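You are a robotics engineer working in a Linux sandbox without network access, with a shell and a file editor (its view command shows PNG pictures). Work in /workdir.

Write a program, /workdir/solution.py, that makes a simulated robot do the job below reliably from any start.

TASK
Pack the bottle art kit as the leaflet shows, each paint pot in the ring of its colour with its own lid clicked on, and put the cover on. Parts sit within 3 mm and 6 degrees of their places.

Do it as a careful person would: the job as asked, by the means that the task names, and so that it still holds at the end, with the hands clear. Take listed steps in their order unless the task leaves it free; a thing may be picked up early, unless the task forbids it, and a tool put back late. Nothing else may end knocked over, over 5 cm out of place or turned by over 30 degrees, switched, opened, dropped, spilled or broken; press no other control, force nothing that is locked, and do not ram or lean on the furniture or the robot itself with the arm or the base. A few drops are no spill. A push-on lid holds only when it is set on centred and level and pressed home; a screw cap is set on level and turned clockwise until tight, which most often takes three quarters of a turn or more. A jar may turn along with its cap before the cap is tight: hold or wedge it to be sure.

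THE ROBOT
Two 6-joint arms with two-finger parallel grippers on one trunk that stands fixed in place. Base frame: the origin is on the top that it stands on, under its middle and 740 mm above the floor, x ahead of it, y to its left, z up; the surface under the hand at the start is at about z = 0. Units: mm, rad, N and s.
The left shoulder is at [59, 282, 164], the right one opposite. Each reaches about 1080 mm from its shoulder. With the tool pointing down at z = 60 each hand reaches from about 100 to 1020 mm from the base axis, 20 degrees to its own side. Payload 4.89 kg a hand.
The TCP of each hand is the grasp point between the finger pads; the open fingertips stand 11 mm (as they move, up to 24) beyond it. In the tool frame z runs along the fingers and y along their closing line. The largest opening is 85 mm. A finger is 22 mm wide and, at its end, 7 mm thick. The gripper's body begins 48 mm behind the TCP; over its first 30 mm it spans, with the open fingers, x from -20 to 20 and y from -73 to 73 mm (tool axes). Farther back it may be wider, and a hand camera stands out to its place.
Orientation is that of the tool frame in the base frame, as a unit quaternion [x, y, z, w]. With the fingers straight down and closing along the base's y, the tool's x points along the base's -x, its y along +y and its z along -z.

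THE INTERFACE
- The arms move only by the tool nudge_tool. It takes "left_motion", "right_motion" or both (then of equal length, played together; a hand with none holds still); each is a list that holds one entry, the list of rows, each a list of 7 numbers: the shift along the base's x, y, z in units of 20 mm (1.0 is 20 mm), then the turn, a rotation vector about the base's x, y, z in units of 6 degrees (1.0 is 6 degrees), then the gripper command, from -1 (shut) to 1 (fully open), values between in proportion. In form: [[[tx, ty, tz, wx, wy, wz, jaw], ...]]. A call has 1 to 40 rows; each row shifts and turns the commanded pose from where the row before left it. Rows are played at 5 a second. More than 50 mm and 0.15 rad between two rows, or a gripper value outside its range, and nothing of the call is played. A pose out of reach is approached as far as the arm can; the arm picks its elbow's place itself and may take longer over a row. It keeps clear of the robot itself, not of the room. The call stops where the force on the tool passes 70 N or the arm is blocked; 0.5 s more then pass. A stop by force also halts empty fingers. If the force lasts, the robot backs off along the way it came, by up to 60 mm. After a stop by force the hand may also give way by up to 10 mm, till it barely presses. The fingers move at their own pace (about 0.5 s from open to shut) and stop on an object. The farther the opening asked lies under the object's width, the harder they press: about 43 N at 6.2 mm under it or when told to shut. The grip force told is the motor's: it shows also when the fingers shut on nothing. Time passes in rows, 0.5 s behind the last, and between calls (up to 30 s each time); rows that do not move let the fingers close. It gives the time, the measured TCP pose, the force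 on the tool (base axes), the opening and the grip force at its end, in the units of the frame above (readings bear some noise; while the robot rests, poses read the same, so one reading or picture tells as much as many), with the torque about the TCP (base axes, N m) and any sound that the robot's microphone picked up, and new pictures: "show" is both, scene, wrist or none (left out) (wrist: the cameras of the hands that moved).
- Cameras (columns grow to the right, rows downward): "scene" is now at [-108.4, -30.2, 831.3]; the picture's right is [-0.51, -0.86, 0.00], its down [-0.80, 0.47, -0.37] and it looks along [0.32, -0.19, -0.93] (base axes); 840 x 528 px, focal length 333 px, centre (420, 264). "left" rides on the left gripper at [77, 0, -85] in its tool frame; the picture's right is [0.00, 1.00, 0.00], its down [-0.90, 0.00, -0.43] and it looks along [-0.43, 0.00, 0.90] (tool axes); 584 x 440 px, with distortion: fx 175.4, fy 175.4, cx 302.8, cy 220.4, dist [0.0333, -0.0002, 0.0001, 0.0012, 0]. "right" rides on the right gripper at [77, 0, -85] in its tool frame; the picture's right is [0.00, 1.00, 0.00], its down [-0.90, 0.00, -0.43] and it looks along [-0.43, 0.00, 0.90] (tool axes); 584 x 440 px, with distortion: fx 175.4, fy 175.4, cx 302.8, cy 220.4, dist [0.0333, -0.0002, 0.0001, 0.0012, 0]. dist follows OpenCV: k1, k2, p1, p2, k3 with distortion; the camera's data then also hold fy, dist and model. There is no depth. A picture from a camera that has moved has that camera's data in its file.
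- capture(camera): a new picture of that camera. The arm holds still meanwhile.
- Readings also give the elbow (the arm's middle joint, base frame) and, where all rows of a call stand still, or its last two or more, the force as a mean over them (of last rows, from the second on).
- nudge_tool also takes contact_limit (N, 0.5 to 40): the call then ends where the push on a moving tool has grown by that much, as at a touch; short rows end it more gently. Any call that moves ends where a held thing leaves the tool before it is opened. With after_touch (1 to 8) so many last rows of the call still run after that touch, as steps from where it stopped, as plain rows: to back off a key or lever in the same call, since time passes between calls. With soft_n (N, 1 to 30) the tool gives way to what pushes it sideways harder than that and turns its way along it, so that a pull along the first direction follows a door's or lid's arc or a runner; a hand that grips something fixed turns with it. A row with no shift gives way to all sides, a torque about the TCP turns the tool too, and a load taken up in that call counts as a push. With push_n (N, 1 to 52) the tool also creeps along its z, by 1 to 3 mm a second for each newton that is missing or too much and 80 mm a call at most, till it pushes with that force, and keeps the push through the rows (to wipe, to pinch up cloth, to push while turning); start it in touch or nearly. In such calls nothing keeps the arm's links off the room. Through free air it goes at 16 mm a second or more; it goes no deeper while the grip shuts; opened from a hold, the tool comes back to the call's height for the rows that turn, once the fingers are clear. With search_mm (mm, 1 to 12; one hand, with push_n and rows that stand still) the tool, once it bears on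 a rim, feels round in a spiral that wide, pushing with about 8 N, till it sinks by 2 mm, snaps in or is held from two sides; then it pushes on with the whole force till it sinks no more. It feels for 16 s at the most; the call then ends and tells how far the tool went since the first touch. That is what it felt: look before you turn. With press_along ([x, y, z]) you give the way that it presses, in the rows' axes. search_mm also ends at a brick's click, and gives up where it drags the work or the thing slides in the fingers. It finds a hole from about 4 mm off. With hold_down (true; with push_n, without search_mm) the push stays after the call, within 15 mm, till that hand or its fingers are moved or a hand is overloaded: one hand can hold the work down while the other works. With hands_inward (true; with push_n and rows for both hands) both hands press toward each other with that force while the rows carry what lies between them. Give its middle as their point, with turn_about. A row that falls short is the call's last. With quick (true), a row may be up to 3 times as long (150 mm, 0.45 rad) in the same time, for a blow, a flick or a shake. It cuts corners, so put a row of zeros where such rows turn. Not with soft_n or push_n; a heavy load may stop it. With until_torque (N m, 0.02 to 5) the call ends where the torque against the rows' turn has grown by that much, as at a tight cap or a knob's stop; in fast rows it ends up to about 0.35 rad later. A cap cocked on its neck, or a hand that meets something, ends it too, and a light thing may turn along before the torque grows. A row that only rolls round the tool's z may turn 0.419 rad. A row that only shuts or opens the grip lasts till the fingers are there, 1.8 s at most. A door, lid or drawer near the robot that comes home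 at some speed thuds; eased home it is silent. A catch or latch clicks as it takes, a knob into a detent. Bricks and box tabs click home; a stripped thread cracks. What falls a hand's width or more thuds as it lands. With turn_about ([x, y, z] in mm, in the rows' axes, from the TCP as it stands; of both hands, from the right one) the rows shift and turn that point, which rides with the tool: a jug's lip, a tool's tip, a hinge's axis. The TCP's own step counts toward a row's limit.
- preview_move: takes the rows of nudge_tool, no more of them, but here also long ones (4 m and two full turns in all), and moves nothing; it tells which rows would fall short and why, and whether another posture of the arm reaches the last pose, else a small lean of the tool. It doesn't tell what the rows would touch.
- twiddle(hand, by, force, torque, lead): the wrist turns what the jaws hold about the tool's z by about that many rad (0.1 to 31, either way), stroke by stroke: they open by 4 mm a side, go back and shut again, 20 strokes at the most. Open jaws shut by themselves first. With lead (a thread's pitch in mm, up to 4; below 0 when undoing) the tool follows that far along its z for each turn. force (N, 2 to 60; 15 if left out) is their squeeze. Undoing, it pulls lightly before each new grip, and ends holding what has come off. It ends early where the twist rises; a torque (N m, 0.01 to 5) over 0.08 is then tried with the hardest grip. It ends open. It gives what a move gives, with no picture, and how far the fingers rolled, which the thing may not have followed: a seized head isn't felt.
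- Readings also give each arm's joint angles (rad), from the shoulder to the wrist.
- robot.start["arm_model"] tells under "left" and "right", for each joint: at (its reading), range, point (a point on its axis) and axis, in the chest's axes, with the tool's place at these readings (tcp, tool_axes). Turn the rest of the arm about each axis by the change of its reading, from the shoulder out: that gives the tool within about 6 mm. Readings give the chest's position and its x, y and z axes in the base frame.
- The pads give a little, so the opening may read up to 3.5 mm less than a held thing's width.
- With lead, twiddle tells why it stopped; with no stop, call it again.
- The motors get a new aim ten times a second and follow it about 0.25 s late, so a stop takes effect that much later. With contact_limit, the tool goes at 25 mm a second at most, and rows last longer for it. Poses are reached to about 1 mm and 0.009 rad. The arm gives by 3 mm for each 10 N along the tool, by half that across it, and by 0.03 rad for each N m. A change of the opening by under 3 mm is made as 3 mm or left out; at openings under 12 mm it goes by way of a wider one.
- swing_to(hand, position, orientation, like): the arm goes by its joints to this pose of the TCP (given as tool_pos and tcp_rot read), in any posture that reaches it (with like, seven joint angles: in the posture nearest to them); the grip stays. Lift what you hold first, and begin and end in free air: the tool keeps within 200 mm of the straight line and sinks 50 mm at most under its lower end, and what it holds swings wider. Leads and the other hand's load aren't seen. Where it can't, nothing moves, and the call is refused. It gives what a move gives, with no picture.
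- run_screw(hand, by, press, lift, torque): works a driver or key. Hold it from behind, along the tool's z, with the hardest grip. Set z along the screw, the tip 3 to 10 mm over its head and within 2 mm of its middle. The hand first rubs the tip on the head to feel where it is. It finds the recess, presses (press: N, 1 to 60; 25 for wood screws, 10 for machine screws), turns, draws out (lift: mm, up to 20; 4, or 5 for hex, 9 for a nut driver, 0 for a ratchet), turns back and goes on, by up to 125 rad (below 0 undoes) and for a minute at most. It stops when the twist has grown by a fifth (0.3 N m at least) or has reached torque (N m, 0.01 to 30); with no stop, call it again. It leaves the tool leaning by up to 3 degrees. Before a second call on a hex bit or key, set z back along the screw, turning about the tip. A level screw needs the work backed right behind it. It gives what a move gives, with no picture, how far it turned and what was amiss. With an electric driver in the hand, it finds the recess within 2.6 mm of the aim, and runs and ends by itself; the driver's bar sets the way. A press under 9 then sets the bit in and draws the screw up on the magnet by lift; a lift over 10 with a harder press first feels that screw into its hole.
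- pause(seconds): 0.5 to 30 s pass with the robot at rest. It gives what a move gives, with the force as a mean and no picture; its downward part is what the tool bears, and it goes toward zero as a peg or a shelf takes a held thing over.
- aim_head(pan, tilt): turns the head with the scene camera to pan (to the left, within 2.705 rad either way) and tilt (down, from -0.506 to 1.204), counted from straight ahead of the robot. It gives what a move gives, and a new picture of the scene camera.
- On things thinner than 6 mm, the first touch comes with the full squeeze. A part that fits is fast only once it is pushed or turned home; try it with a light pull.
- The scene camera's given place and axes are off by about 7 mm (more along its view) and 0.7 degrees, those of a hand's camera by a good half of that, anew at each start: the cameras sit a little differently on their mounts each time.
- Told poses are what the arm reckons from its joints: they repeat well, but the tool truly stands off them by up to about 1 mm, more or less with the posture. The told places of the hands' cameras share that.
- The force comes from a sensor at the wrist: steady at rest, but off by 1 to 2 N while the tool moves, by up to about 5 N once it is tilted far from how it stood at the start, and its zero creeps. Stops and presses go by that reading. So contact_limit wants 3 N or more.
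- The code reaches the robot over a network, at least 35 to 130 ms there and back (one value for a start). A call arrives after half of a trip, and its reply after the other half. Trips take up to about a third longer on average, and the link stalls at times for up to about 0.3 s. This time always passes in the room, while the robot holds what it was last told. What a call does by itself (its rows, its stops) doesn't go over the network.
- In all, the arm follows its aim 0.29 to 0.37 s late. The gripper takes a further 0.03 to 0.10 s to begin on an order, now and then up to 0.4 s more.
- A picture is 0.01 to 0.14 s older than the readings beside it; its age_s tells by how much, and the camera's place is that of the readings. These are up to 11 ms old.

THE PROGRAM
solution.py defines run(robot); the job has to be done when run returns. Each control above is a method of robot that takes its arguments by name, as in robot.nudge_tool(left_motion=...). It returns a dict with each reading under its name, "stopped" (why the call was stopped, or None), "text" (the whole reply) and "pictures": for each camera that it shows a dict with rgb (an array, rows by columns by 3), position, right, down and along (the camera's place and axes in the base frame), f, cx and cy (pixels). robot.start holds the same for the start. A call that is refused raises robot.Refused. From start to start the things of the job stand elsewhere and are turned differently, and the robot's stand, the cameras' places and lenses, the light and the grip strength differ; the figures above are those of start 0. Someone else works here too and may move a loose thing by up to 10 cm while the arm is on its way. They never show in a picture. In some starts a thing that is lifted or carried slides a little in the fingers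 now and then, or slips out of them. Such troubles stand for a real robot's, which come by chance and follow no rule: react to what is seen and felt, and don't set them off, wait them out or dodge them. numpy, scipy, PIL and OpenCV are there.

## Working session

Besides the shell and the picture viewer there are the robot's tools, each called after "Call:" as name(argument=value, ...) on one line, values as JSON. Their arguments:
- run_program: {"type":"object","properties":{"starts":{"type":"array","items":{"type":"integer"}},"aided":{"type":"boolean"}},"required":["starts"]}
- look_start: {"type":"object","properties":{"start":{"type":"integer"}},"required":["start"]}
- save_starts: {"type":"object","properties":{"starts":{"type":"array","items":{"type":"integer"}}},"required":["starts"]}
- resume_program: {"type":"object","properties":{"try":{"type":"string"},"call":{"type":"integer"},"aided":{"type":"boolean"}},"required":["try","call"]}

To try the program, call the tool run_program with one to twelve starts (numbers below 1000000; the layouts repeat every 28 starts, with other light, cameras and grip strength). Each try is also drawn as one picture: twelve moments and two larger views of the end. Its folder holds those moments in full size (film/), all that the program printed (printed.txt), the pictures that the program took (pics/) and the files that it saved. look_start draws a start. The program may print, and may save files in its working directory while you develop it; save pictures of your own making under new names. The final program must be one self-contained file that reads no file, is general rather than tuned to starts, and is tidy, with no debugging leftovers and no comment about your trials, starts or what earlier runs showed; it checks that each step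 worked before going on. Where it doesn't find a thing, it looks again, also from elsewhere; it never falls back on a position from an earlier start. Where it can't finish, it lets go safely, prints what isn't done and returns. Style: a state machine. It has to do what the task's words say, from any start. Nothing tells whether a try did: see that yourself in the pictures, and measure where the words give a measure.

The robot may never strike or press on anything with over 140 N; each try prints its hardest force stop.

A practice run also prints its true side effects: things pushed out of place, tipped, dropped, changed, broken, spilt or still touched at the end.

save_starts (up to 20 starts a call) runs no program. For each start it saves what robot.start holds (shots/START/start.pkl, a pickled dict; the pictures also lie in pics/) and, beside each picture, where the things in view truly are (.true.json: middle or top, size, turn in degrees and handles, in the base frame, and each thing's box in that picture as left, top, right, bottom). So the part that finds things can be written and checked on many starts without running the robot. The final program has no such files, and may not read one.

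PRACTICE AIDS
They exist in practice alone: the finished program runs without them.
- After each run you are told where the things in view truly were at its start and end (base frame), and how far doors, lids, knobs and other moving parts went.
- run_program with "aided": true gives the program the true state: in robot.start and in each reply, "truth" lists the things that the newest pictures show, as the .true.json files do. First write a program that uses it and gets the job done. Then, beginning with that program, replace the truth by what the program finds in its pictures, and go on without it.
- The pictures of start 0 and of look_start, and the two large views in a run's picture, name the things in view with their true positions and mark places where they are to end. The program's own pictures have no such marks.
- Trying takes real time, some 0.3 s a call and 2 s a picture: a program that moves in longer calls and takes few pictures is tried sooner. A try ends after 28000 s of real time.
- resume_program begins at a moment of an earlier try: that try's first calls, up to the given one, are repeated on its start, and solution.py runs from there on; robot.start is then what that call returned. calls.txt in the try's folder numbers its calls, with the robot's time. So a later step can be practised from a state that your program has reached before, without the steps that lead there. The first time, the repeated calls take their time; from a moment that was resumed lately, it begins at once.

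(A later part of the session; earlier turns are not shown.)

```bash
cd /workdir && cat src/p4*.py src/p5*.py
```

```text
# ---------------------------------------------------------------------------
# Moving the arms
# ---------------------------------------------------------------------------
class Trouble(Exception):
    """A step did not work out; the state machine decides how to go on."""


class Stuck(Exception):
    """The job cannot be finished."""


class Arm:
    """The right arm, which does the work, and the parking of the left one."""

    def __init__(self, robot):
        self.robot, self.reading = robot, robot.start
        self.opening = FULL_OPENING
        self.heard_click = False

    def pose(self, side='right'):
        rotvec = Rotation.from_quat(self.reading[f'{side}_tcp_rot']).as_rotvec()
        return shift(self.reading[f'{side}_tool_pos']) @ turn(rotvec)

    @property
    def width(self):
        return self.reading['right_gripper_width']

    @property
    def force(self):
        return np.array(self.reading['right_ft_force'])

    def play(self, tools, side='right', **options):
        """Goes through the poses, one a row, and tells whether the call was stopped."""
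        jaw = 2 * (self.opening if side == 'right' else FULL_OPENING) / FULL_OPENING - 1
        steps = np.diff(tools[:, :3, 3], axis=0) / 20
        turns = rotvec_of(tools[1:] @ inverse(tools[:-1])) / (6 * DEG)
        rows = np.column_stack([steps, turns, np.full(len(steps), jaw)]).tolist()
        for first in range(0, len(rows), 40):
            self.reading = self.robot.nudge_tool(**{f'{side}_motion': [rows[first:first + 40]]}, **options)
            self.heard_click |= any('heard' in line and ('snap' in line or 'click' in line) for line in self.reading['text'].splitlines())
            LOG('  call', REC.n, self.pose()[:3, 3], 'F', self.force, 'w', self.width, (self.reading['stopped'] or '')[:90], [l for l in self.reading['text'].splitlines() if 'heard' in l]) if self.reading['stopped'] or 'heard' in self.reading['text'] else 0  #DBG
            if self.reading['stopped']:
                return True
        return False

    def follow(self, legs, step=40.0):
        """Moves through free air along legs (end pose, extra turns), pausing for a row at each corner."""
        tools = [self.pose()]
        for end, extra_turns in legs:
            if gap(tools[-1], end) > 0.3 or angle_of(end @ inverse(tools[-1])) > 0.003:
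                tools += list(blend(tools[-1], end, extra_turns, step, 0.14))[int(len(tools) == 1):]
        if len(tools) > 1 and (self.play(np.array(tools)) or gap(self.pose(), legs[-1][0]) > 4):
            raise Trouble('the arm was held up on its way')

    def feel(self, stages, limit):
        """Moves through stages (end pose, mm a row), but no farther than a touch; tells whether it touched."""
        tools = [self.pose()]
        for end, step in stages:
            tools += list(blend(tools[-1], end, 0, step, 0.05))[1:]
        return self.play(np.array(tools), contact_limit=limit)

    def stay(self, rows=1, **options):
        return self.play(np.array([self.pose()] * (rows + 1)), **options)

    def set_opening(self, opening):
        self.opening = opening
        self.stay()

    def withdraw(self, height, along=Z):
        """Draws back in a straight line, also out of a press."""
        goal = raised(self.pose(), height, along)
        for _ in range(3):
            self.play(blend(self.pose(), goal, 0, 14))
            if gap(self.pose(), goal) < 3:
                return
        raise Trouble('the hand does not come free')

    def park_left(self):
        """Draws the left arm back and folds it upright, out of the right one's way."""
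        start = self.pose('left')
        drawn = shift(430 - start[0, 3], 0, 0) @ start
        first = joints_for((MIRROR @ drawn @ MIRROR)[None])[0]
        upright = np.r_[first[0], PARKED[1:5], first[5]]
        joints = np.vstack([np.linspace(first, upright, 18), np.linspace(upright, PARKED, 18)[1:]])
        tools = np.concatenate([blend(start, drawn, step=40), MIRROR @ link_frames(joints)[-1] @ MIRROR])
        if self.play(tools, 'left') or gap(self.pose('left'), tools[-1]) > 40:
            raise Trouble('the left arm could not be parked')


# ---------------------------------------------------------------------------
# Pictures, and fitting the outline of a known shape to their edges
# ---------------------------------------------------------------------------
class View:
    """A picture of the hand camera; `mount` is the camera's pose in the tool frame."""

    def __init__(self, picture, tool, opening, mount):
        self.image = picture['rgb'].astype(np.float32)
        self.layers = {}
        self.size = np.array(self.image.shape[1::-1])
        self.focal = np.array([picture['f'], picture.get('fy', picture['f'])])
        self.centre = np.array([picture['cx'], picture['cy']])
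        self.distortion = np.array(picture.get('dist', np.zeros(5)), float)
        self.tool, self.opening = tool, opening
        self.set_mount(mount)

    def set_mount(self, mount):
        self.camera = self.tool @ mount
        self.eye = self.camera[:3, 3]
        self.free = np.zeros(self.image.shape[:2], np.uint8)
        self.free[3:-3, 3:-3] = 1
        tip, half = fingertip(self.opening), self.opening / 2
        pad = box((-11.8, half - 1, tip - 38), (11.8, half + 9, tip + 1)).corners()
        links = np.array([(x, half + y, tip - back) for x in (-15, 15) for y, back in ((0, 25), (14, 22), (36, 46), (0, 90), (50, 90))])
        palm = box((-22, -45, -75), (24, 45, -58)).corners()
        for points in (pad, links, pad * (1, -1, 1), links * (1, -1, 1), palm):
            self.blank(carry(self.tool, points))

    def blank(self, points):
        """Marks the hull of the points as hidden."""
        points = points[(points - self.eye) @ self.camera[:3, 2] > 15]
        if len(points) > 2:
            cv2.fillConvexPoly(self.free, cv2.convexHull(np.round(self.project(points)).astype(np.int32)), 0)

    def project(self, points):
        q = (points - self.eye) @ self.camera[:3, :3]
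        x, y = (q[..., i] / np.maximum(q[..., 2], 1.0) for i in (0, 1))
        r = np.minimum(x * x + y * y, 20)
        k1, k2, p1, p2, k3 = self.distortion
        gain = 1 + r * (k1 + r * (k2 + r * k3))
        return np.stack([x * gain + 2 * p1 * x * y + p2 * (r + 2 * x * x),
                         y * gain + 2 * p2 * x * y + p1 * (r + 2 * y * y)], -1) * self.focal + self.centre

    def at_height(self, pixels, z):
        """Where the rays through the pixels meet the level z."""
        matrix = np.array([[self.focal[0], 0, self.centre[0]], [0, self.focal[1], self.centre[1]], [0, 0, 1]])
        flat = cv2.undistortPointsIter(np.array(pixels, float).reshape(-1, 1, 2), matrix, self.distortion,
                                       None, None, (cv2.TERM_CRITERIA_COUNT, 20, 0))[:, 0]
        rays = np.column_stack([flat, np.ones(len(flat))]) @ self.camera[:3, :3].T
        return self.eye + rays * (z - self.eye[2]) / np.minimum(rays[:, 2:], -1e-3)

    def lookup(self, layer, pixels):
        index = np.clip(np.round(pixels), 0, self.size - 1).astype(int)
        return layer[index[..., 1], index[..., 0]]

    def sees(self, points, solids=()):
        """Which of the points are in the picture and not behind the hand or one of the solids."""
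        seen = self.lookup(self.free, self.project(points)) > 0
        if len(solids) and seen.any():
            rays = points[:, None] + unit(self.eye - points)[:, None] * RAY_STEPS[:, None]
            middle = points.mean(0)
            reach = np.linalg.norm(rays - middle, axis=-1).max()
            for solid in solids:
                if solid.distance(middle) < reach:
                    seen &= solid.distance(rays).min(1) > 1.0
        return seen

    def find_edges(self, pixels, normals, reach):
        """Offset along each normal of the clearest edge within reach, and that edge's contrast."""
        offsets = np.arange(-reach - 2, reach + 2.01, 0.25)
        across = pixels[:, None] + normals[:, None] * offsets[:, None]
        sideways = normals[:, None, ::-1] * (1, -1)
        profile = sum(cv2.remap(self.image, (across + k * sideways).astype(np.float32), None, cv2.INTER_CUBIC,
                                borderMode=cv2.BORDER_REPLICATE) for k in (-0.9, 0, 0.9)) / 3
        slope = 4 * np.linalg.norm(gaussian_filter1d(profile, 2.0, axis=1, order=1), axis=2)
        left, middle, right = slope[:, 7:-9], slope[:, 8:-8], slope[:, 9:-7]
        offsets = offsets[8:-8]
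        merit = np.sqrt(middle) * np.exp(-(offsets / reach) ** 2) * ((middle >= left) & (middle > right))
        rows, best = np.arange(len(pixels)), merit.argmax(1)
        left, middle, right = left[rows, best], middle[rows, best], right[rows, best]
        fine = 0.125 * (left - right) / np.minimum(left - 2 * middle + right, -1e-6)
        return offsets[best] + np.clip(fine, -0.2, 0.2), np.where(merit[rows, best] > 0, middle, 0)


def told_mount(picture, tool):
    axes = np.column_stack([picture['right'], picture['down'], picture['along']])
    return inverse(tool) @ shift(picture['position']) @ turn(Rotation.from_matrix(axes).as_rotvec())


RAY_STEPS = np.array([3.0, 6, 10, 15, 21, 28, 36, 46, 58, 72, 88])


class Lines:
    """Edges that show from wherever one looks down on them: points, directions along them, weights."""

    def __init__(self, points, tangents, weights):
        self.points, self.tangents, self.weights = points, tangents, weights

    def outline(self, eye):
        return self.points, self.tangents, self.weights


def lines_of(*loops):
    """Lines from closed polygons, each given as (corners, spacing, weight)."""
    points, tangents, weights = [], [], []
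    for corners, spacing, weight in loops:
        for a, b in zip(corners, np.roll(corners, -1, 0)):
            count = max(int(np.linalg.norm(b - a) / spacing), 1)
            points += [a + (b - a) * (k + 0.5) / count for k in range(count)]
            tangents += [unit(b - a)] * count
            weights += [weight] * count
    return Lines(np.array(points), np.array(tangents), np.array(weights))


def rectangle(half_x, half_y, z=0.0, centre=(0, 0)):
    return np.array([(centre[0] + i * half_x, centre[1] + j * half_y, z) for i, j in ((1, 1), (-1, 1), (-1, -1), (1, -1))])


class Mesh:
    """A shape lofted along z through sections (z, radius or (half x, half y, squareness), paint up to the next)."""

    def __init__(self, sections, inner=(), frame=np.eye(4), around=40, crease=0.0, borders=1.0, hoops=1.0):
        angle = (np.arange(around) + 0.5) * 2 * np.pi / around
        rings, paints, sharp = [], [], []
        for (z0, size0, paint), (z1, size1, _) in zip(sections, sections[1:]):
            a, b = (np.array([z, *(size if np.ndim(size) else (size, size, 2))], float) for z, size in ((z0, size0), (z1, size1)))
            count = int(np.abs(b - a)[:3].max() / 3.5) + 1
            rings += [a + (b - a) * k / count for k in range(count)]
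            paints += [paint] * count
        z, half_x, half_y, power = np.array(rings + [b]).T[..., None]
        scale = (np.abs(np.cos(angle)) ** power + np.abs(np.sin(angle)) ** power) ** (-1 / power)
        grid = carry(frame, np.stack([half_x * scale * np.cos(angle), half_y * scale * np.sin(angle), z + 0 * angle], -1))
        turned = np.roll(grid, -1, 1)
        vector_area = np.cross(turned[1:] - grid[:-1], grid[1:] - turned[:-1]).reshape(-1, 3) / 2
        self.centres = ((grid[:-1] + grid[1:] + turned[:-1] + turned[1:]) / 4).reshape(-1, 3)
        self.normals, self.areas = unit(vector_area), np.linalg.norm(vector_area, axis=1)
        self.paints = np.repeat(paints, around)
        face = np.arange(len(self.centres)).reshape(-1, around)
        self.first = np.r_[face[:-1].ravel(), face.ravel()]
        self.second = np.r_[face[1:].ravel(), np.roll(face, -1, 1).ravel()]
        starts = np.vstack([grid[1:-1].reshape(-1, 3), turned[:-1].reshape(-1, 3)])
        ends = np.vstack([turned[1:-1].reshape(-1, 3), turned[1:].reshape(-1, 3)])
        self.points, self.tangents = (starts + ends) / 2, unit(ends - starts)
        self.lengths = np.linalg.norm(ends - starts, axis=1)
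        bend = (self.normals[self.first] * self.normals[self.second]).sum(1)
        self.convex = ((self.centres[self.second] - self.centres[self.first]) * self.normals[self.first]).sum(1) < 1e-6
        self.painted = (self.paints[self.first] != self.paints[self.second]) * borders
        self.creased = (bend < 0.5) & self.convex
        self.weights = self.lengths / 2.2 * ((self.paints[self.first] != 'metal') | (self.paints[self.second] != 'metal'))
        self.weights[:face[1:].size] *= hoops
        self.inner, self.crease = inner, crease

    def patches(self, eye):
        """Points on the visible faces with their paints, and points just outside the silhouette."""
        facing = (self.normals * unit(eye - self.centres)).sum(1)
        shown = np.cumsum(self.areas * np.maximum(facing, 0))
        faces = np.searchsorted(shown, (np.arange(90) + 0.5) / 90 * shown[-1])
        faces = faces[self.unhidden(self.centres[faces], eye)]
        rim = np.cumsum(self.lengths * (facing[self.first] * facing[self.second] < 0) * self.convex)
        edges = np.searchsorted(rim, (np.arange(40) + 0.5) / 40 * rim[-1])
        outward = unit(np.cross(self.tangents[edges], eye - self.points[edges]))
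        outward *= np.sign((outward * (self.normals[self.first[edges]] + self.normals[self.second[edges]])).sum(1))[:, None]
        halo = self.points[edges] + 3.5 * outward
        return self.centres[faces], self.paints[faces], halo[self.misses(halo, eye)]

    def misses(self, points, eye):
        """Which lines of sight through the points pass the shape by."""
        rays = points[:, None] + unit(eye - points)[:, None] * np.arange(-30, 31, 4.0)[:, None]
        return np.all([solid.distance(rays).min(1) > 1 for solid in self.inner] + [np.ones(len(points), bool)], 0)

    def outline(self, eye):
        """The edges that show from `eye` (in the shape's frame): silhouette, borders of paint and creases."""
        facing = (self.normals * unit(eye - self.centres)).sum(1)
        a, b = facing[self.first], facing[self.second]
        inside = np.minimum(a, b) > 0.15
        rim = (a * b < 0) & self.convex
        rim[rim] = self.unhidden(self.points[rim], eye, -1)
        weights = self.weights * np.maximum.reduce([rim, inside * self.painted, self.crease * (inside & self.creased)])
        chosen = np.flatnonzero(weights > 0.02)
        chosen = chosen[self.unhidden(self.points[chosen], eye)]
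        return self.points[chosen], self.tangents[chosen], weights[chosen]

    def unhidden(self, points, eye, way=1):
        """Which of the points on the shape have no other part of it in front (or with way=-1, behind)."""
        rays = points[:, None] + way * unit(eye - points)[:, None] * RAY_STEPS[1:8, None]
        return np.all([solid.distance(rays).min(1) > -0.5 for solid in self.inner] + [np.ones(len(points), bool)], 0)


class Compound:
    def __init__(self, *shapes):
        self.shapes = shapes

    def outline(self, eye):
        return [np.concatenate(column) for column in zip(*(shape.outline(eye) for shape in self.shapes))]


class Sighting:
    """A shape's outline matched with the edges in one view."""

    def __init__(self, view, shape, pose, reach, hiders=()):
        points, tangents, weights = shape.outline(carry(inverse(pose), view.eye))
        points, tangents = carry(pose, points), tangents @ pose[:3, :3].T
        seen = view.sees(points, hiders) if len(points) else np.zeros(0, bool)
        self.share = weights[seen].sum() / max(weights.sum(), 1e-9)
        self.points, self.tangents, self.weights = points[seen], tangents[seen], weights[seen]
        self.misses = self.contrast = np.zeros(0)
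        self.slopes = np.zeros((0, 3))
        if seen.any():
            pixels = view.project(self.points)
            jacobian = np.stack([view.project(self.points + 0.1 * axis) - pixels for axis in np.eye(3)], -1) / 0.1
            along = np.einsum('nij,nj->ni', jacobian, self.tangents)
            normals = unit(along)[:, ::-1] * (1, -1)
            self.weights = self.weights * np.minimum(np.linalg.norm(along, axis=1), 1.2)
            self.misses, self.contrast = view.find_edges(pixels, normals, reach)
            self.slopes = np.einsum('ni,nij->nj', normals, jacobian)
        self.trust = self.weights * self.contrast ** 2 / (self.contrast ** 2 + 8.0 ** 2)

    def rows(self, frame):
        """How the misses shrink with a small shift and turn of the shape in the given frame."""
        return np.hstack([self.slopes @ frame[:3, :3], np.cross(self.points - frame[:3, 3], self.slopes) @ frame[:3, :3]])


def traced(view, shape, pose, hiders):
    """The shape's outline as this view shows it: laid on the edges, and without those that do not show."""
    seen = Sighting(view, shape, pose, 1.5, hiders)
    clear = (seen.contrast > 6) & (np.abs(seen.misses) < 1.3)
    points = seen.points + seen.slopes * (seen.misses / np.maximum((seen.slopes ** 2).sum(1), 1e-6))[:, None]
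    return Lines(carry(inverse(pose), points[clear]), seen.tangents[clear] @ pose[:3, :3], seen.weights[clear])


def motion(change):
    return shift(change[:3]) @ turn(change[3:])


def moved(frame, change):
    return frame @ motion(change) @ inverse(frame)


def solve(rows, misses, trust, change, spread, softness):
    """One robust least-squares step; `change` is held to zero within `spread`."""
    step = np.zeros(len(change))
    for _ in range(4):
        weights = trust / (1 + ((misses - rows @ step) / softness) ** 2)
        normal = rows.T @ (weights[:, None] * rows) + np.diag(spread ** -2.0)
        step = np.linalg.solve(normal, rows.T @ (weights * misses) - change / spread ** 2)
    return step, normal


class Fit:
    """The pose near `guess` at which the shape's outline lies best on the edges in the views.

    spread: how far off the guess may be along (mm) and about (degrees) the axes of `frame`.
    support: the share of the visible outline that lies on an edge; length: how much of it is visible.
    """

    def __init__(self, shape, guess, views, frame, spread, hiders=(), reaches=(4, 3, 2, 1.5, 1.5)):
        spread = np.array(spread, float) * (1, 1, 1, DEG, DEG, DEG)
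        self.change, self.pose = np.zeros(6), guess
        for reach in reaches:
            sightings = [Sighting(view, shape, self.pose, reach, hiders) for view in views]
            rows = np.vstack([sighting.rows(shift(self.change[:3] @ frame[:3, :3].T) @ frame) for sighting in sightings])
            misses, trust, weights, contrast = (np.concatenate([getattr(sighting, name) for sighting in sightings])
                                                for name in ('misses', 'trust', 'weights', 'contrast'))
            step, normal = solve(rows, misses, trust, self.change, spread, 0.3 * reach)
            self.change = self.change + step
            self.pose = moved(frame, self.change) @ guess
        self.length = weights.sum()
        self.share = max(sighting.share for sighting in sightings)
        self.support = weights[(np.abs(misses - rows @ step) < 0.7) & (contrast > 3.5)].sum() / max(self.length, 1e-9)
        self.covariance = np.linalg.inv(normal)
        self.error = np.sqrt(np.diag(self.covariance))


# How the things look. The paint 'own' is the part's colour.
RING_RADIUS = 20.5
CASE_LINES = lines_of(*[(circle(RING_RADIUS / np.cos(np.pi / 48), 0, 48, well), 9, 1.0) for well in WELLS.values()],
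                      (circle(13.9, 0, 32, DAUBER_HOLE), 9, 0.3), (rectangle(24.35, 47.25, 0, POCKET), 4, 0.3),
                      (rectangle(120, 75), 4, 0.4))
BOARD_LINES = lines_of((rectangle(172.5, 435, BOARD_TOP, (-172.5, 0)), 10, 1.0))
ALONG_X = shift(0, 0, 9.5) @ turn(90 * DEG * Y)
POT_SECTIONS = [(0, 0, 'white'), (0, 12.5, 'white'), (3.6, 13.9, 'own'), (19.5, 13.9, 'white'), (21, 13.9, 'white'), (23.2, 12.2, 'white'),
                (27.4, 12.6, 'white'), (29.9, 11.2, 'white'), (29.9, 10.25, 'own'), (29.9, 0, None)]
POT.mesh = Mesh(POT_SECTIONS, POT.solids)
WHITE_POT_MESH = Mesh(POT_SECTIONS, POT.solids, borders=0.0)
LID.mesh = Mesh([(0, 0, 'own'), (0, 15.2, 'own'), (10.3, 15.6, 'own'), (10.4, 0, None)], crease=0.3)
DAUBER.mesh = Mesh([(0, 0, 'sponge'), (0, 12.5, 'sponge'), (18.2, 12.5, 'wood'), (18.2, 6.85, 'wood'), (37.5, 6.85, 'wood'), (37.5, 0, None)],
                   DAUBER.solids, crease=0.4)
BRUSH.mesh = Mesh([(-80, 0, 'own'), (-80, 2.8, 'own'), (-73, 5, 'own'), (40.7, 5, 'metal'), (60, 2, 'metal'), (60, 0, None)], around=20, hoops=3.0)
BOTTLE.mesh = Mesh([(-46.4, 0, 'own'), (-46.4, (8, 19.1, 4), 'own'), (-44, (9, 21.7, 4), 'own'), (10, (9, 23, 4), 'own'), (16, (9, 21.7, 4), 'own'),
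                    (20, (8.7, 18.3, 3.5), 'own'), (23, (8.6, 12, 2.5), 'own'), (24, 9.5, 'own'), (34, 7.7, 'own'), (45, 6.8, 'own'), (45, 0, None)],
                   [box((-45, -19, 1.5), (19, 19, 17.5)), rod((19, 0, 9.5), (44, 0, 9.5), 6.5)], ALONG_X)
COVER.mesh = Mesh([(-28.8, 0, 'handle'), (-28.8, (9.5, 7.65, 12), 'handle'), (28.8, (9.5, 7.65, 12), 'handle'), (28.8, 0, None)],
                  frame=shift(0, 0, 52.1) @ ALONG_X)
COVER_OUTLINE = Compound(COVER.mesh, lines_of((rectangle(123.5, 78.5, 50.7), 5, 0.3)))


def outline_of(part):
    if part.kind is COVER:
        return COVER_OUTLINE
    return WHITE_POT_MESH if (part.kind, part.colour) == (POT, 'white') else part.kind.mesh
```

```bash
cd /workdir && cat src/p6*.py
```

```text
# ---------------------------------------------------------------------------
# Finding things by their colours
# ---------------------------------------------------------------------------
BOARD_COLOUR = np.array([180.0, 155.0, 125.0])
HUES = {'red': (12, 0.35, 0.65), 'purple': (66, 0.25, 0.5), 'blue': (134, 0.25, 0.5),       # angle and chroma ramp
        'green': (221, 0.25, 0.5), 'yellow': (277, 0.5, 0.85), 'orange': (321, 0.45, 0.7)}


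def ramp(values, low, high):
    return np.clip((values - low) / (high - low), 0, 1)


def add_layers(view, balance):
    """For each paint, how well each pixel agrees with it (0 to 1)."""
    rgb = cv2.GaussianBlur(view.image, (0, 0), 0.7) * balance + 8
    red, blue = np.log(rgb[..., 0] / rgb[..., 1]), np.log(rgb[..., 2] / rgb[..., 1])
    chroma, angle, warmth = np.hypot(red, blue), np.arctan2(blue, red) / DEG, red - blue

    def against_surroundings(level):
        small = cv2.resize(np.clip(level, 0, 255).astype(np.uint8), None, fx=0.25, fy=0.25, interpolation=cv2.INTER_AREA)
        hidden = cv2.resize(view.free, small.shape[::-1], interpolation=cv2.INTER_NEAREST) == 0
        small[hidden] = np.median(small[~hidden])
        return level / np.maximum(cv2.resize(cv2.medianBlur(small, 29), level.shape[::-1]), 1)

    light, pale = against_surroundings(rgb.max(2)), against_surroundings(rgb.min(2))
    layers = {name: ramp(np.abs((angle - hue + 180) % 360 - 180), 28, 16) * ramp(chroma, low, high)
              for name, (hue, low, high) in HUES.items()}
    neutral = ramp(chroma, 0.3, 0.15)
    layers['white'] = ramp(pale, 1.05, 1.35) * neutral
    layers['black'] = ramp(light, 0.62, 0.42) * ramp(chroma, 0.35, 0.2)
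    layers['sponge'] = ramp(light, 0.8, 0.6) * ramp(light, 0.2, 0.32) * ramp(warmth, 0.38, 0.22) * ramp(chroma, 0.4, 0.3)
    layers['wood'] = ramp(warmth, 0.12, 0.25) * ramp(chroma, 0.55, 0.4) * ramp(np.abs((angle - 305 + 180) % 360 - 180), 40, 25)
    layers['handle'] = ramp(light, 0.92, 0.72) * ramp(red, 0.12, 0.22) * ramp(chroma, 0.7, 0.5) * ramp(blue, 0.1, 0)
    layers['metal'] = ramp(warmth, 0.36, 0.2) * ramp(chroma, 0.4, 0.3)
    view.layers = {name: layer.astype(np.float16) for name, layer in layers.items()}


def colour_balance(views):
    """Gains that give the board its usual colour; most of the table in front of the robot is board."""
    points = np.array([(x, y, BOARD_TOP) for x in range(200, 480, 12) for y in range(-420, 220, 12)], float)
    colours = np.vstack([view.lookup(view.image, view.project(points[view.sees(points)])) for view in views]) + 1
    warmth = np.log(colours[:, 0] / colours[:, 2])
    board = colours[(warmth > np.percentile(warmth, 45)) & (warmth < np.percentile(warmth, 90))]
    gains = BOARD_COLOUR / np.median(board, 0)
    return (gains / gains[1]).astype(np.float32)


def find_board(views):
    points = []
    for view in views:
        solid = cv2.erode(((view.layers['wood'] > 0.6) * view.free).astype(np.uint8), np.ones((5, 5)))
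        rows, columns = np.nonzero(solid[::4, ::4])
        spots = view.at_height(4 * np.column_stack([columns, rows]), BOARD_TOP) if len(rows) else np.zeros((0, 3))
        points.append(spots[np.linalg.norm(spots[:, :2] - view.eye[:2], axis=1) < 260])
    points = np.vstack(points)
    best = None
    for yaw in np.arange(-8, 8.1, 1) * DEG:
        local = carry(turn(-yaw * Z), points)
        cells = np.histogram2d(local[:, 0], local[:, 1], (np.arange(0, 700, 4), np.arange(-800, 640, 4)))[0] > 0
        filled = cv2.boxFilter(cv2.dilate(cells.astype(np.float32), np.ones((3, 3))), -1, (218, 87), borderType=cv2.BORDER_CONSTANT)
        filled = cv2.GaussianBlur(filled, (0, 0), 2)
        i, j = np.unravel_index(filled.argmax(), filled.shape)
        if best is None or filled.max() > best[0]:
            best = filled.max(), turn(yaw * Z) @ shift(4 * i + 2 + 172.5, 4 * j - 800, 0)
    fit = Fit(BOARD_LINES, best[1], views, best[1] @ BOARD.pose, (20, 20, 0.01, 0.01, 0.01, 3), reaches=(12, 9, 6, 4, 3, 2))
    return fit.pose if best[0] > 0.4 else None


def own_paint(thing):
    return {DAUBER: 'sponge', COVER: 'handle', CASE: 'yellow'}.get(thing.kind, thing.colour)


def colour_match(thing, view, pose, offsets):
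    """How well the view's colours bear out the thing at the pose, shifted by each of the offsets."""
    def mean(paint, points):
        if not len(points):
            return 0.0
        pixels = view.project(carry(pose, points) + offsets[:, None])
        seen = view.lookup(view.free, pixels)
        return (view.lookup(view.layers[paint], pixels) * seen).sum(1, float) / np.maximum(seen.sum(1), 0.5 * len(points))

    if thing.kind is CASE:
        return sum(mean(colour, circle(17.8, 0, 20, well)) - mean(colour, circle(24, 0, 20, well))
                   for colour, well in WELLS.items()) / len(WELLS)
    points, paints, halo = thing.kind.mesh.patches(carry(inverse(pose), view.eye))
    own = own_paint(thing)
    mine = np.isin(paints, ('own', own))
    score = mean(own, points[mine]) - mean(own, halo)
    if mine.all():
        return score
    other = paints[~mine][0]
    return 0.75 * score + 0.25 * mean(other, points[~mine]) - 0.35 * mean(own, points[~mine])


def attitudes(kind):
    """The ways in which a thing of this kind may rest, and the point of it at the middle of its own colour."""
    def around(count, tilt=0, span=2 * np.pi):
        return [turn(k * span / count * Z) @ turn(tilt * DEG * Y) for k in range(count)]
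    return {POT: (around(1) + around(16, 90), (0, 0, 16)), LID: (around(1) + around(4, 28), (0, 0, 8)),
            DAUBER: (around(1) + around(12, 100), (0, 0, 8)), BRUSH: (around(60, 90), (0, 0, -19)),
            BOTTLE: (around(24), (-8, 0, 12)), COVER: (around(12, span=np.pi), (0, 0, 67)),
            CASE: (around(60), (*WELLS['yellow'], 0))}[kind]


def resting(world, kind, pose):
    """The pose, raised or lowered so that the thing stands on what is under its middle."""
    if kind in (CASE, COVER):
        level = BOARD_TOP
    else:
        level = world.ground(carry(pose, kind.middle[None]))[0]
        level += RACK_HEIGHT * (kind is BRUSH and level == BOARD_TOP)
        if kind is LID and tilt_of(pose) > 0.2:
            level = 0.0
    return raised(pose, level - carry(pose, kind.skin)[:, 2].min())


def hiders_of(world, seen):
    """What may stand between the camera and a thing. The cover is clear but for its handle, and the case's cradles hide its foam."""
    solids = [solid for thing in world.things() if thing is not seen for solid in thing.solids()[thing.kind is COVER:]]
    return solids + (seen.solids()[2:] if seen.kind is CASE else [])


def best_views(world, thing, views, place, count=4):
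    """The views that show the place best."""
    solids = ROBOT_BODY + [LEAFLET.at(world.board)] + world.part(COVER, 'clear').solids()[:thing.kind is not COVER]
    around = circle(10, 0, 6) + place
    rated = []
    for view in views:
        steepness = unit(view.eye - place)[2]
        if steepness > 0.55 and view.sees(around).all():
            ray = np.linspace(place + 12 * unit(view.eye - place), view.eye, 24)
            if min(solid.distance(ray).min() for solid in solids) > 0:
                rated.append((steepness / np.linalg.norm(view.eye - place), view))
    return [view for _, view in sorted(rated, key=lambda item: -item[0])[:count]]


def proposals(world, thing, views):
    """Free places where patches of the thing's own colour show, the likeliest first."""
    paint, height = own_paint(thing), {CASE: 30, COVER: 76, BRUSH: 24}.get(thing.kind, 20)
    spots, nearby = [np.zeros((0, 3))], []
    for view in views:
        mask = ((view.layers[paint] > 0.45) * view.free).astype(np.uint8)
        nearby.append(cv2.dilate(view.layers[paint].astype(np.float32), np.ones((11, 11))))
        _, _, stats, centres = cv2.connectedComponentsWithStats(cv2.morphologyEx(mask, cv2.MORPH_CLOSE, np.ones((3, 3))))
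        keep = np.flatnonzero((stats[1:, 4] > 14) & (stats[1:, 4] < 12000)) + 1
        if len(keep):
            places = view.at_height(centres[keep[np.argsort(-stats[keep, 4])]], height)
            spots.append(places[np.linalg.norm(places[:, :2] - view.eye[:2], axis=1) < 300])
    spots = np.vstack(spots)
    if not len(spots):
        return []
    taken = [(solid, -8) for solid in world.space().fixed + ROBOT_BODY]
    taken += [(solid, -1) for other in world.things() if other not in (thing, world.case) for solid in other.solids()]
    spots = spots[np.all([solid.distance(spots) > limit for solid, limit in taken] + [WORK_AREA.at(world.board).distance(spots) < 0], 0)]
    weights = np.array([view.sees(spots) * unit(view.eye - spots)[:, 2] ** 3 for view in views])
    votes = np.array([view.lookup(layer, view.project(spots)) for view, layer in zip(views, nearby)])
    chosen = []
    for place in spots[np.argsort(-(votes * weights).sum(0) / (weights.sum(0) + 0.1))]:
        if all(np.linalg.norm(place - other) > 12 for other in chosen):
            chosen.append(place)
    return chosen[:100]


def grid(half, step):
    steps = np.arange(-half, half + 0.01, step)
    return np.array([(x, y, 0.0) for x in steps for y in steps])


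def slide_to_match(thing, views, poses, offsets):
    """The best of the poses and offsets by colour, as (score, pose)."""
    scores = np.array([np.mean([colour_match(thing, view, pose, offsets) for view in views], 0) for pose in poses])
    i, j = np.unravel_index(scores.argmax(), scores.shape)
    return scores[i, j], shift(offsets[j]) @ poses[i]


def turned_about_middle(kind, pose, angles):
    middle = shift(carry(pose, kind.middle))
    return [moved(middle, np.r_[0, 0, 0, 0, 0, angle * DEG]) @ pose for angle in angles]


def candidates(world, thing, views):
    """Poses at which the views' colours may show the thing, as (score, pose, views), best first."""
    kind = thing.kind
    turns, anchor = attitudes(kind)
    found = []
    for place in proposals(world, thing, views):
        shown = best_views(world, thing, views, place)
        if shown:
            poses = [resting(world, kind, shift(place) @ attitude @ shift(-np.array(anchor))) for attitude in turns]
            offsets = np.vstack([grid(12, 3) - height * Z for height in ((0, RACK_HEIGHT) if kind is BRUSH else (0,))])
            matches = [slide_to_match(thing, shown[:3], [pose], offsets) for pose in poses]
            for score, pose in sorted(matches, key=lambda match: -match[0])[:1 + 3 * (kind in (POT, BOTTLE))] + matches[:1]:
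                if score > 0.12:
                    step = 360 / len(turns) / 3
                    angles = (0,) if kind.round and tilt_of(pose) < 0.6 else (-step, 0, step)
                    showing = best_views(world, thing, views, carry(pose, anchor)) or shown
                    nearby = turned_about_middle(kind, pose if kind is BRUSH else resting(world, kind, pose), angles)
                    found.append((*slide_to_match(thing, showing, nearby, grid(3, 1.5)), showing))
    distinct = []
    for score, pose, shown in sorted(found, key=lambda item: -item[0]):
        if all(np.abs(pose - other)[:3, :3].max() > 0.4 or gap(pose, other) > 5 for _, other, _ in distinct):
            distinct.append((score, pose, shown))
    return distinct


def fit_resting(world, part, pose, views, slack=3.0):
    """Fits a part that lies about; it counts as standing flat unless the edges tell otherwise."""
    kind, hiders = part.kind, hiders_of(world, part)
    frame = shift(carry(pose, kind.middle))
    lean = {LID: 15, COVER: 2, BRUSH: 2, BOTTLE: 4}.get(kind, 6)
    fit = Fit(outline_of(part), pose, views, frame, (slack, slack, 3, lean, lean, 6), hiders, (4, 3, 3, 2, 2, 1.5, 1.5))
    if kind is not BRUSH and tilt_of(fit.pose) < 50 * DEG:
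        frame = shift(carry(fit.pose, kind.middle))
        level = resting(world, kind, frame @ swing(fit.pose[:3, 2], Z) @ inverse(frame) @ fit.pose)
        flat = Fit(outline_of(part), level, views, frame, (slack, slack, 0.4, 0.01, 0.01, 6 * (not kind.round) + 0.01), hiders)
        if flat.support > fit.support - (0.03 if kind is COVER else 0.08):
            return flat
    return fit


def collides(world, part, pose):
    """Whether the part, at this pose, would reach into another thing."""
    core = carry(pose, part.kind.middle + 0.6 * (part.kind.skin - part.kind.middle))
    return any(solid.distance(core).min() < 0 for thing in world.things() if thing is not part
               for solid in thing.solids()[:2 if thing.kind is CASE else None])


def fit_seated(world, part, pose, views):
    """Fits a part that sits in a seat of the case, where it has little play sideways."""
    frame = shift(carry(pose, part.kind.middle)) @ turn(rotvec_of(world.case.pose))
    spread = {BRUSH: (3, 0.7, 0.7, 0.01, 1, 1), BOTTLE: (1, 1, 2, 2, 1.5, 1.5), COVER: (1.5, 1.5, 2, 1, 1, 1)}.get(part.kind, (0.5, 0.5, 2, 1, 1, 0.01))
    return Fit(outline_of(part), pose, views, frame, spread, hiders_of(world, part))


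def seats(world, part):
    """The seats of the case in which the part may have come to sit."""
    if part.kind is POT:
        return [world.case.pose @ shift(*well, -WELL_DEPTH) for colour, well in WELLS.items() if not world.part(POT, colour).packed]
    return [world.case.pose @ part.place] if part.kind is not LID or world.part(POT, part.colour).packed else []


def identify(world, parts, views):
    """Gives those of the parts that the views show their poses; the big ones first, as they rule places out."""
    for kinds in ((COVER,), (BOTTLE, BRUSH), (POT, LID), (DAUBER,)):
        offers = []
        for part in (part for part in parts if part.kind in kinds):
            fits = [(fit_resting(world, part, pose, shown), shown, False)
                    for _, pose, shown in candidates(world, part, views)[:24 if part.colour == 'white' else 8]]
            for seat in seats(world, part) if world.surveyed else ():
                shown = best_views(world, part, views, carry(seat, part.kind.middle) + 10 * Z)
                fits += [(fit_seated(world, part, seat, shown), shown, True)] if shown else []
            offers += [(slide_to_match(part, shown, [fit.pose], grid(0, 1))[0] + 0.2 * seated, fit.support, part, fit.pose, seated)
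                       for fit, shown, seated in fits]
        world.offers += offers  #DBG
        for colour, support, part, pose, seated in sorted(offers, key=lambda offer: -offer[0] - 1.5 * offer[1]):
            if part.pose is None and colour > 0.2 and support > 0.5 + 0.15 * seated and (seated or not collides(world, part, pose)):
                part.pose = pose
                LOG('found', str(part), colour, support, part.middle(), 'tilt', tilt_of(pose) / DEG, seated, TRUE(part))  #DBG


def sight_case(world, view, guess):
    """The case as one view shows it, where the guess may be off by a finger's width; None if it is not borne out."""
    offsets = np.vstack([grid(18, 2) + z * Z for z in range(-15, 16, 3)])
    rocked = [moved(shift(guess[:3, 3]), np.r_[0, 0, 0, 0, angle * DEG, 0]) @ guess for angle in (-4, 0, 4)]
    pose = slide_to_match(world.case, [view], rocked, offsets)[1]
    fit = Fit(CASE_LINES, pose, [view], pose, (4, 4, 6, 3, 3, 3), hiders_of(world, world.case), (3, 3, 2.5, 2.5, 2, 2, 1.5, 1.5))
    return fit if fit.support > 0.7 else None


def calibrate(world, told, close_views, far_views):
    """How the camera truly sits on the hand, and the case's pose, from views of the case with the hand turned.

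    None if too few of the views show the case clearly.
    """
    guess, sights = world.case.pose, []
    for view, slack in [(view, 0.15) for view in close_views] + [(view, 0.8) for view in far_views]:
        fit = view.sees(carry(guess, [(*well, 0) for well in WELLS.values()])).sum() >= 4 and sight_case(world, view, guess)
        if fit:
            noise = fit.covariance + np.diag(np.array([slack] * 3 + [0.1 * DEG] * 3) ** 2)
            sights.append((view, fit.pose, np.linalg.cholesky(np.linalg.inv(noise)).T))
    if sum(view in close_views for view, _, _ in sights) < 3:
        return None
    foot = np.array([(x, y, -FOAM_TOP) for x in np.linspace(-126, 126, 9) for y in np.linspace(-81, 81, 82)])
    on_board = world.ground(carry(sights[0][1], foot), with_case=False) > 0

    def misfit(change):
        mount, case = told @ motion(change[:6]), guess @ motion(change[6:])
        errors = [inverse(case) @ view.tool @ mount @ inverse(view.camera) @ pose for view, pose, _ in sights]
        sunk = np.percentile(carry(case, foot[on_board])[:, 2] - BOARD_TOP, 50 if tilt_of(case) < 1.2 * DEG else 0)
        return np.concatenate([change[:6] / ([5.0] * 3 + [0.4 * DEG] * 3), [sunk / 0.3]]
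                              + [weigh @ np.r_[error[:3, 3], rotvec_of(error)] for error, (_, _, weigh) in zip(errors, sights)])

    change = least_squares(misfit, np.zeros(12), loss='soft_l1', f_scale=2, x_scale=[1, 1, 1, DEG, DEG, DEG] * 2).x
    LOG('calibrated', len(sights), change[:3], change[3:6] / DEG, np.abs(misfit(change)).max())  #DBG
    return told @ motion(change[:6]), guess @ motion(change[6:])


# ---------------------------------------------------------------------------
# Keeping track of things that have been found
# ---------------------------------------------------------------------------
def track_case(world, view):
    """Brings the case's pose up to date; tells whether the view bears it out."""
    case = world.case
    fit = Fit(CASE_LINES, case.pose, [view], case.pose, (1.5, 1.5, 1, 1, 1, 1), hiders_of(world, case), (2.5, 2, 1.5, 1.5))
    if fit.support < 0.8:
        farther = sight_case(world, view, case.pose)
        fit = farther if farther and farther.support > fit.support + 0.05 else fit
    LOG('  case', fit.support, fit.length, (lambda d: np.r_[d[:3, 3], rotvec_of(d) / DEG])(inverse(case.pose) @ fit.pose))  #DBG
    if fit.support > 0.65:
        world.set_case(fit.pose)
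    return fit.support > 0.65


def refit(world, part, view):
    """A loose part's pose as one more view shows it, as (borne out, fit)."""
    pose = slide_to_match(part, [view], [part.pose], grid(6, 1.5))[1]
    frame = shift(part.middle())
    lean = 0.01 if tilt_of(part.pose) < 0.5 * DEG else 1.5
    spread = (2.5, 2.5, 0.4 + lean / 3, lean, lean, 0.01 if part.kind.round and tilt_of(part.pose) < 0.5 * DEG else 3)
    fits = [Fit(outline_of(part), guess, [view], frame, spread, hiders_of(world, part)) for guess in (part.pose, pose)]
    fit = fits[1] if fits[1].support > fits[0].support + 0.03 else fits[0]
    colour = slide_to_match(part, [view], [fit.pose], grid(0, 1))[0]
    return fit.support + colour / 2 > 0.62, fit


class Hold:
    """How a part sits in the hand: its pose in the tool frame, and its outline as the camera saw it there."""

    def __init__(self, world, part, view, guess):
        self.world, self.part, self.has_slid = world, part, False
        self.pads = shift(0, 0, fingertip(part.kind.width) - 6)
        hiders = hiders_of(world, part)
        fit = Fit(outline_of(part), view.tool @ guess, [view], view.tool @ self.pads, (0.5, 0.15, 0.35, 0.2, 0.4, 0.4), hiders, (2.5, 2, 1.5, 1.5))
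        self.pose = inverse(view.tool) @ fit.pose
        self.outline = traced(view, outline_of(part), fit.pose, hiders)
        LOG('  hold', fit.support, fit.length, fit.change * (1, 1, 1, 57, 57, 57), len(self.outline.points))  #DBG

    def measure(self, view):
        """Follows the part if it has slid or swung between the pads; tells whether the view shows it."""
        part, frame, pose = self.part, view.tool @ self.pads, view.tool @ self.pose
        hiders = hiders_of(self.world, part)
        firm = Fit(self.outline, pose, [view], frame, (0.3, 0.2, 0.3, 0.1, 0.3, 0.3), hiders, (1.5, 1.5))
        slides = np.array([x * frame[:3, 0] + z * frame[:3, 2] for x in np.arange(-13.5, 14, 1.5) for z in np.arange(-6, 14, 1.5)])
        swung = [moved(frame, np.r_[0, 0, 0, 0, angle * DEG, 0]) @ pose for angle in (0, -8, 8, -18, 18)]
        guesses = [pose, slide_to_match(part, [view], swung[:1], slides)[1], slide_to_match(part, [view], swung, slides)[1]]
        fits = [Fit(self.outline, guess, [view], frame, (4, 0.2, 4, 0.2, 3, 0.6), hiders) for guess in guesses]
        slid = max(fits, key=lambda fit: fit.support - 0.004 * angle_of(fit.pose @ inverse(pose)) / DEG)
        has_slid = slid.support > firm.support + 0.15
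        self.dbg = firm, slid  #DBG
        LOG('  held', firm.support, firm.length, '| loose', slid.support, (lambda d: np.r_[d[:3, 3], rotvec_of(d) / DEG])(inverse(frame) @ slid.pose @ inverse(pose) @ frame), 'SLID' * int(has_slid))  #DBG
        if has_slid:
            self.pose, self.has_slid = inverse(view.tool) @ slid.pose, True
        return max(firm.support, slid.support) > 0.4
```

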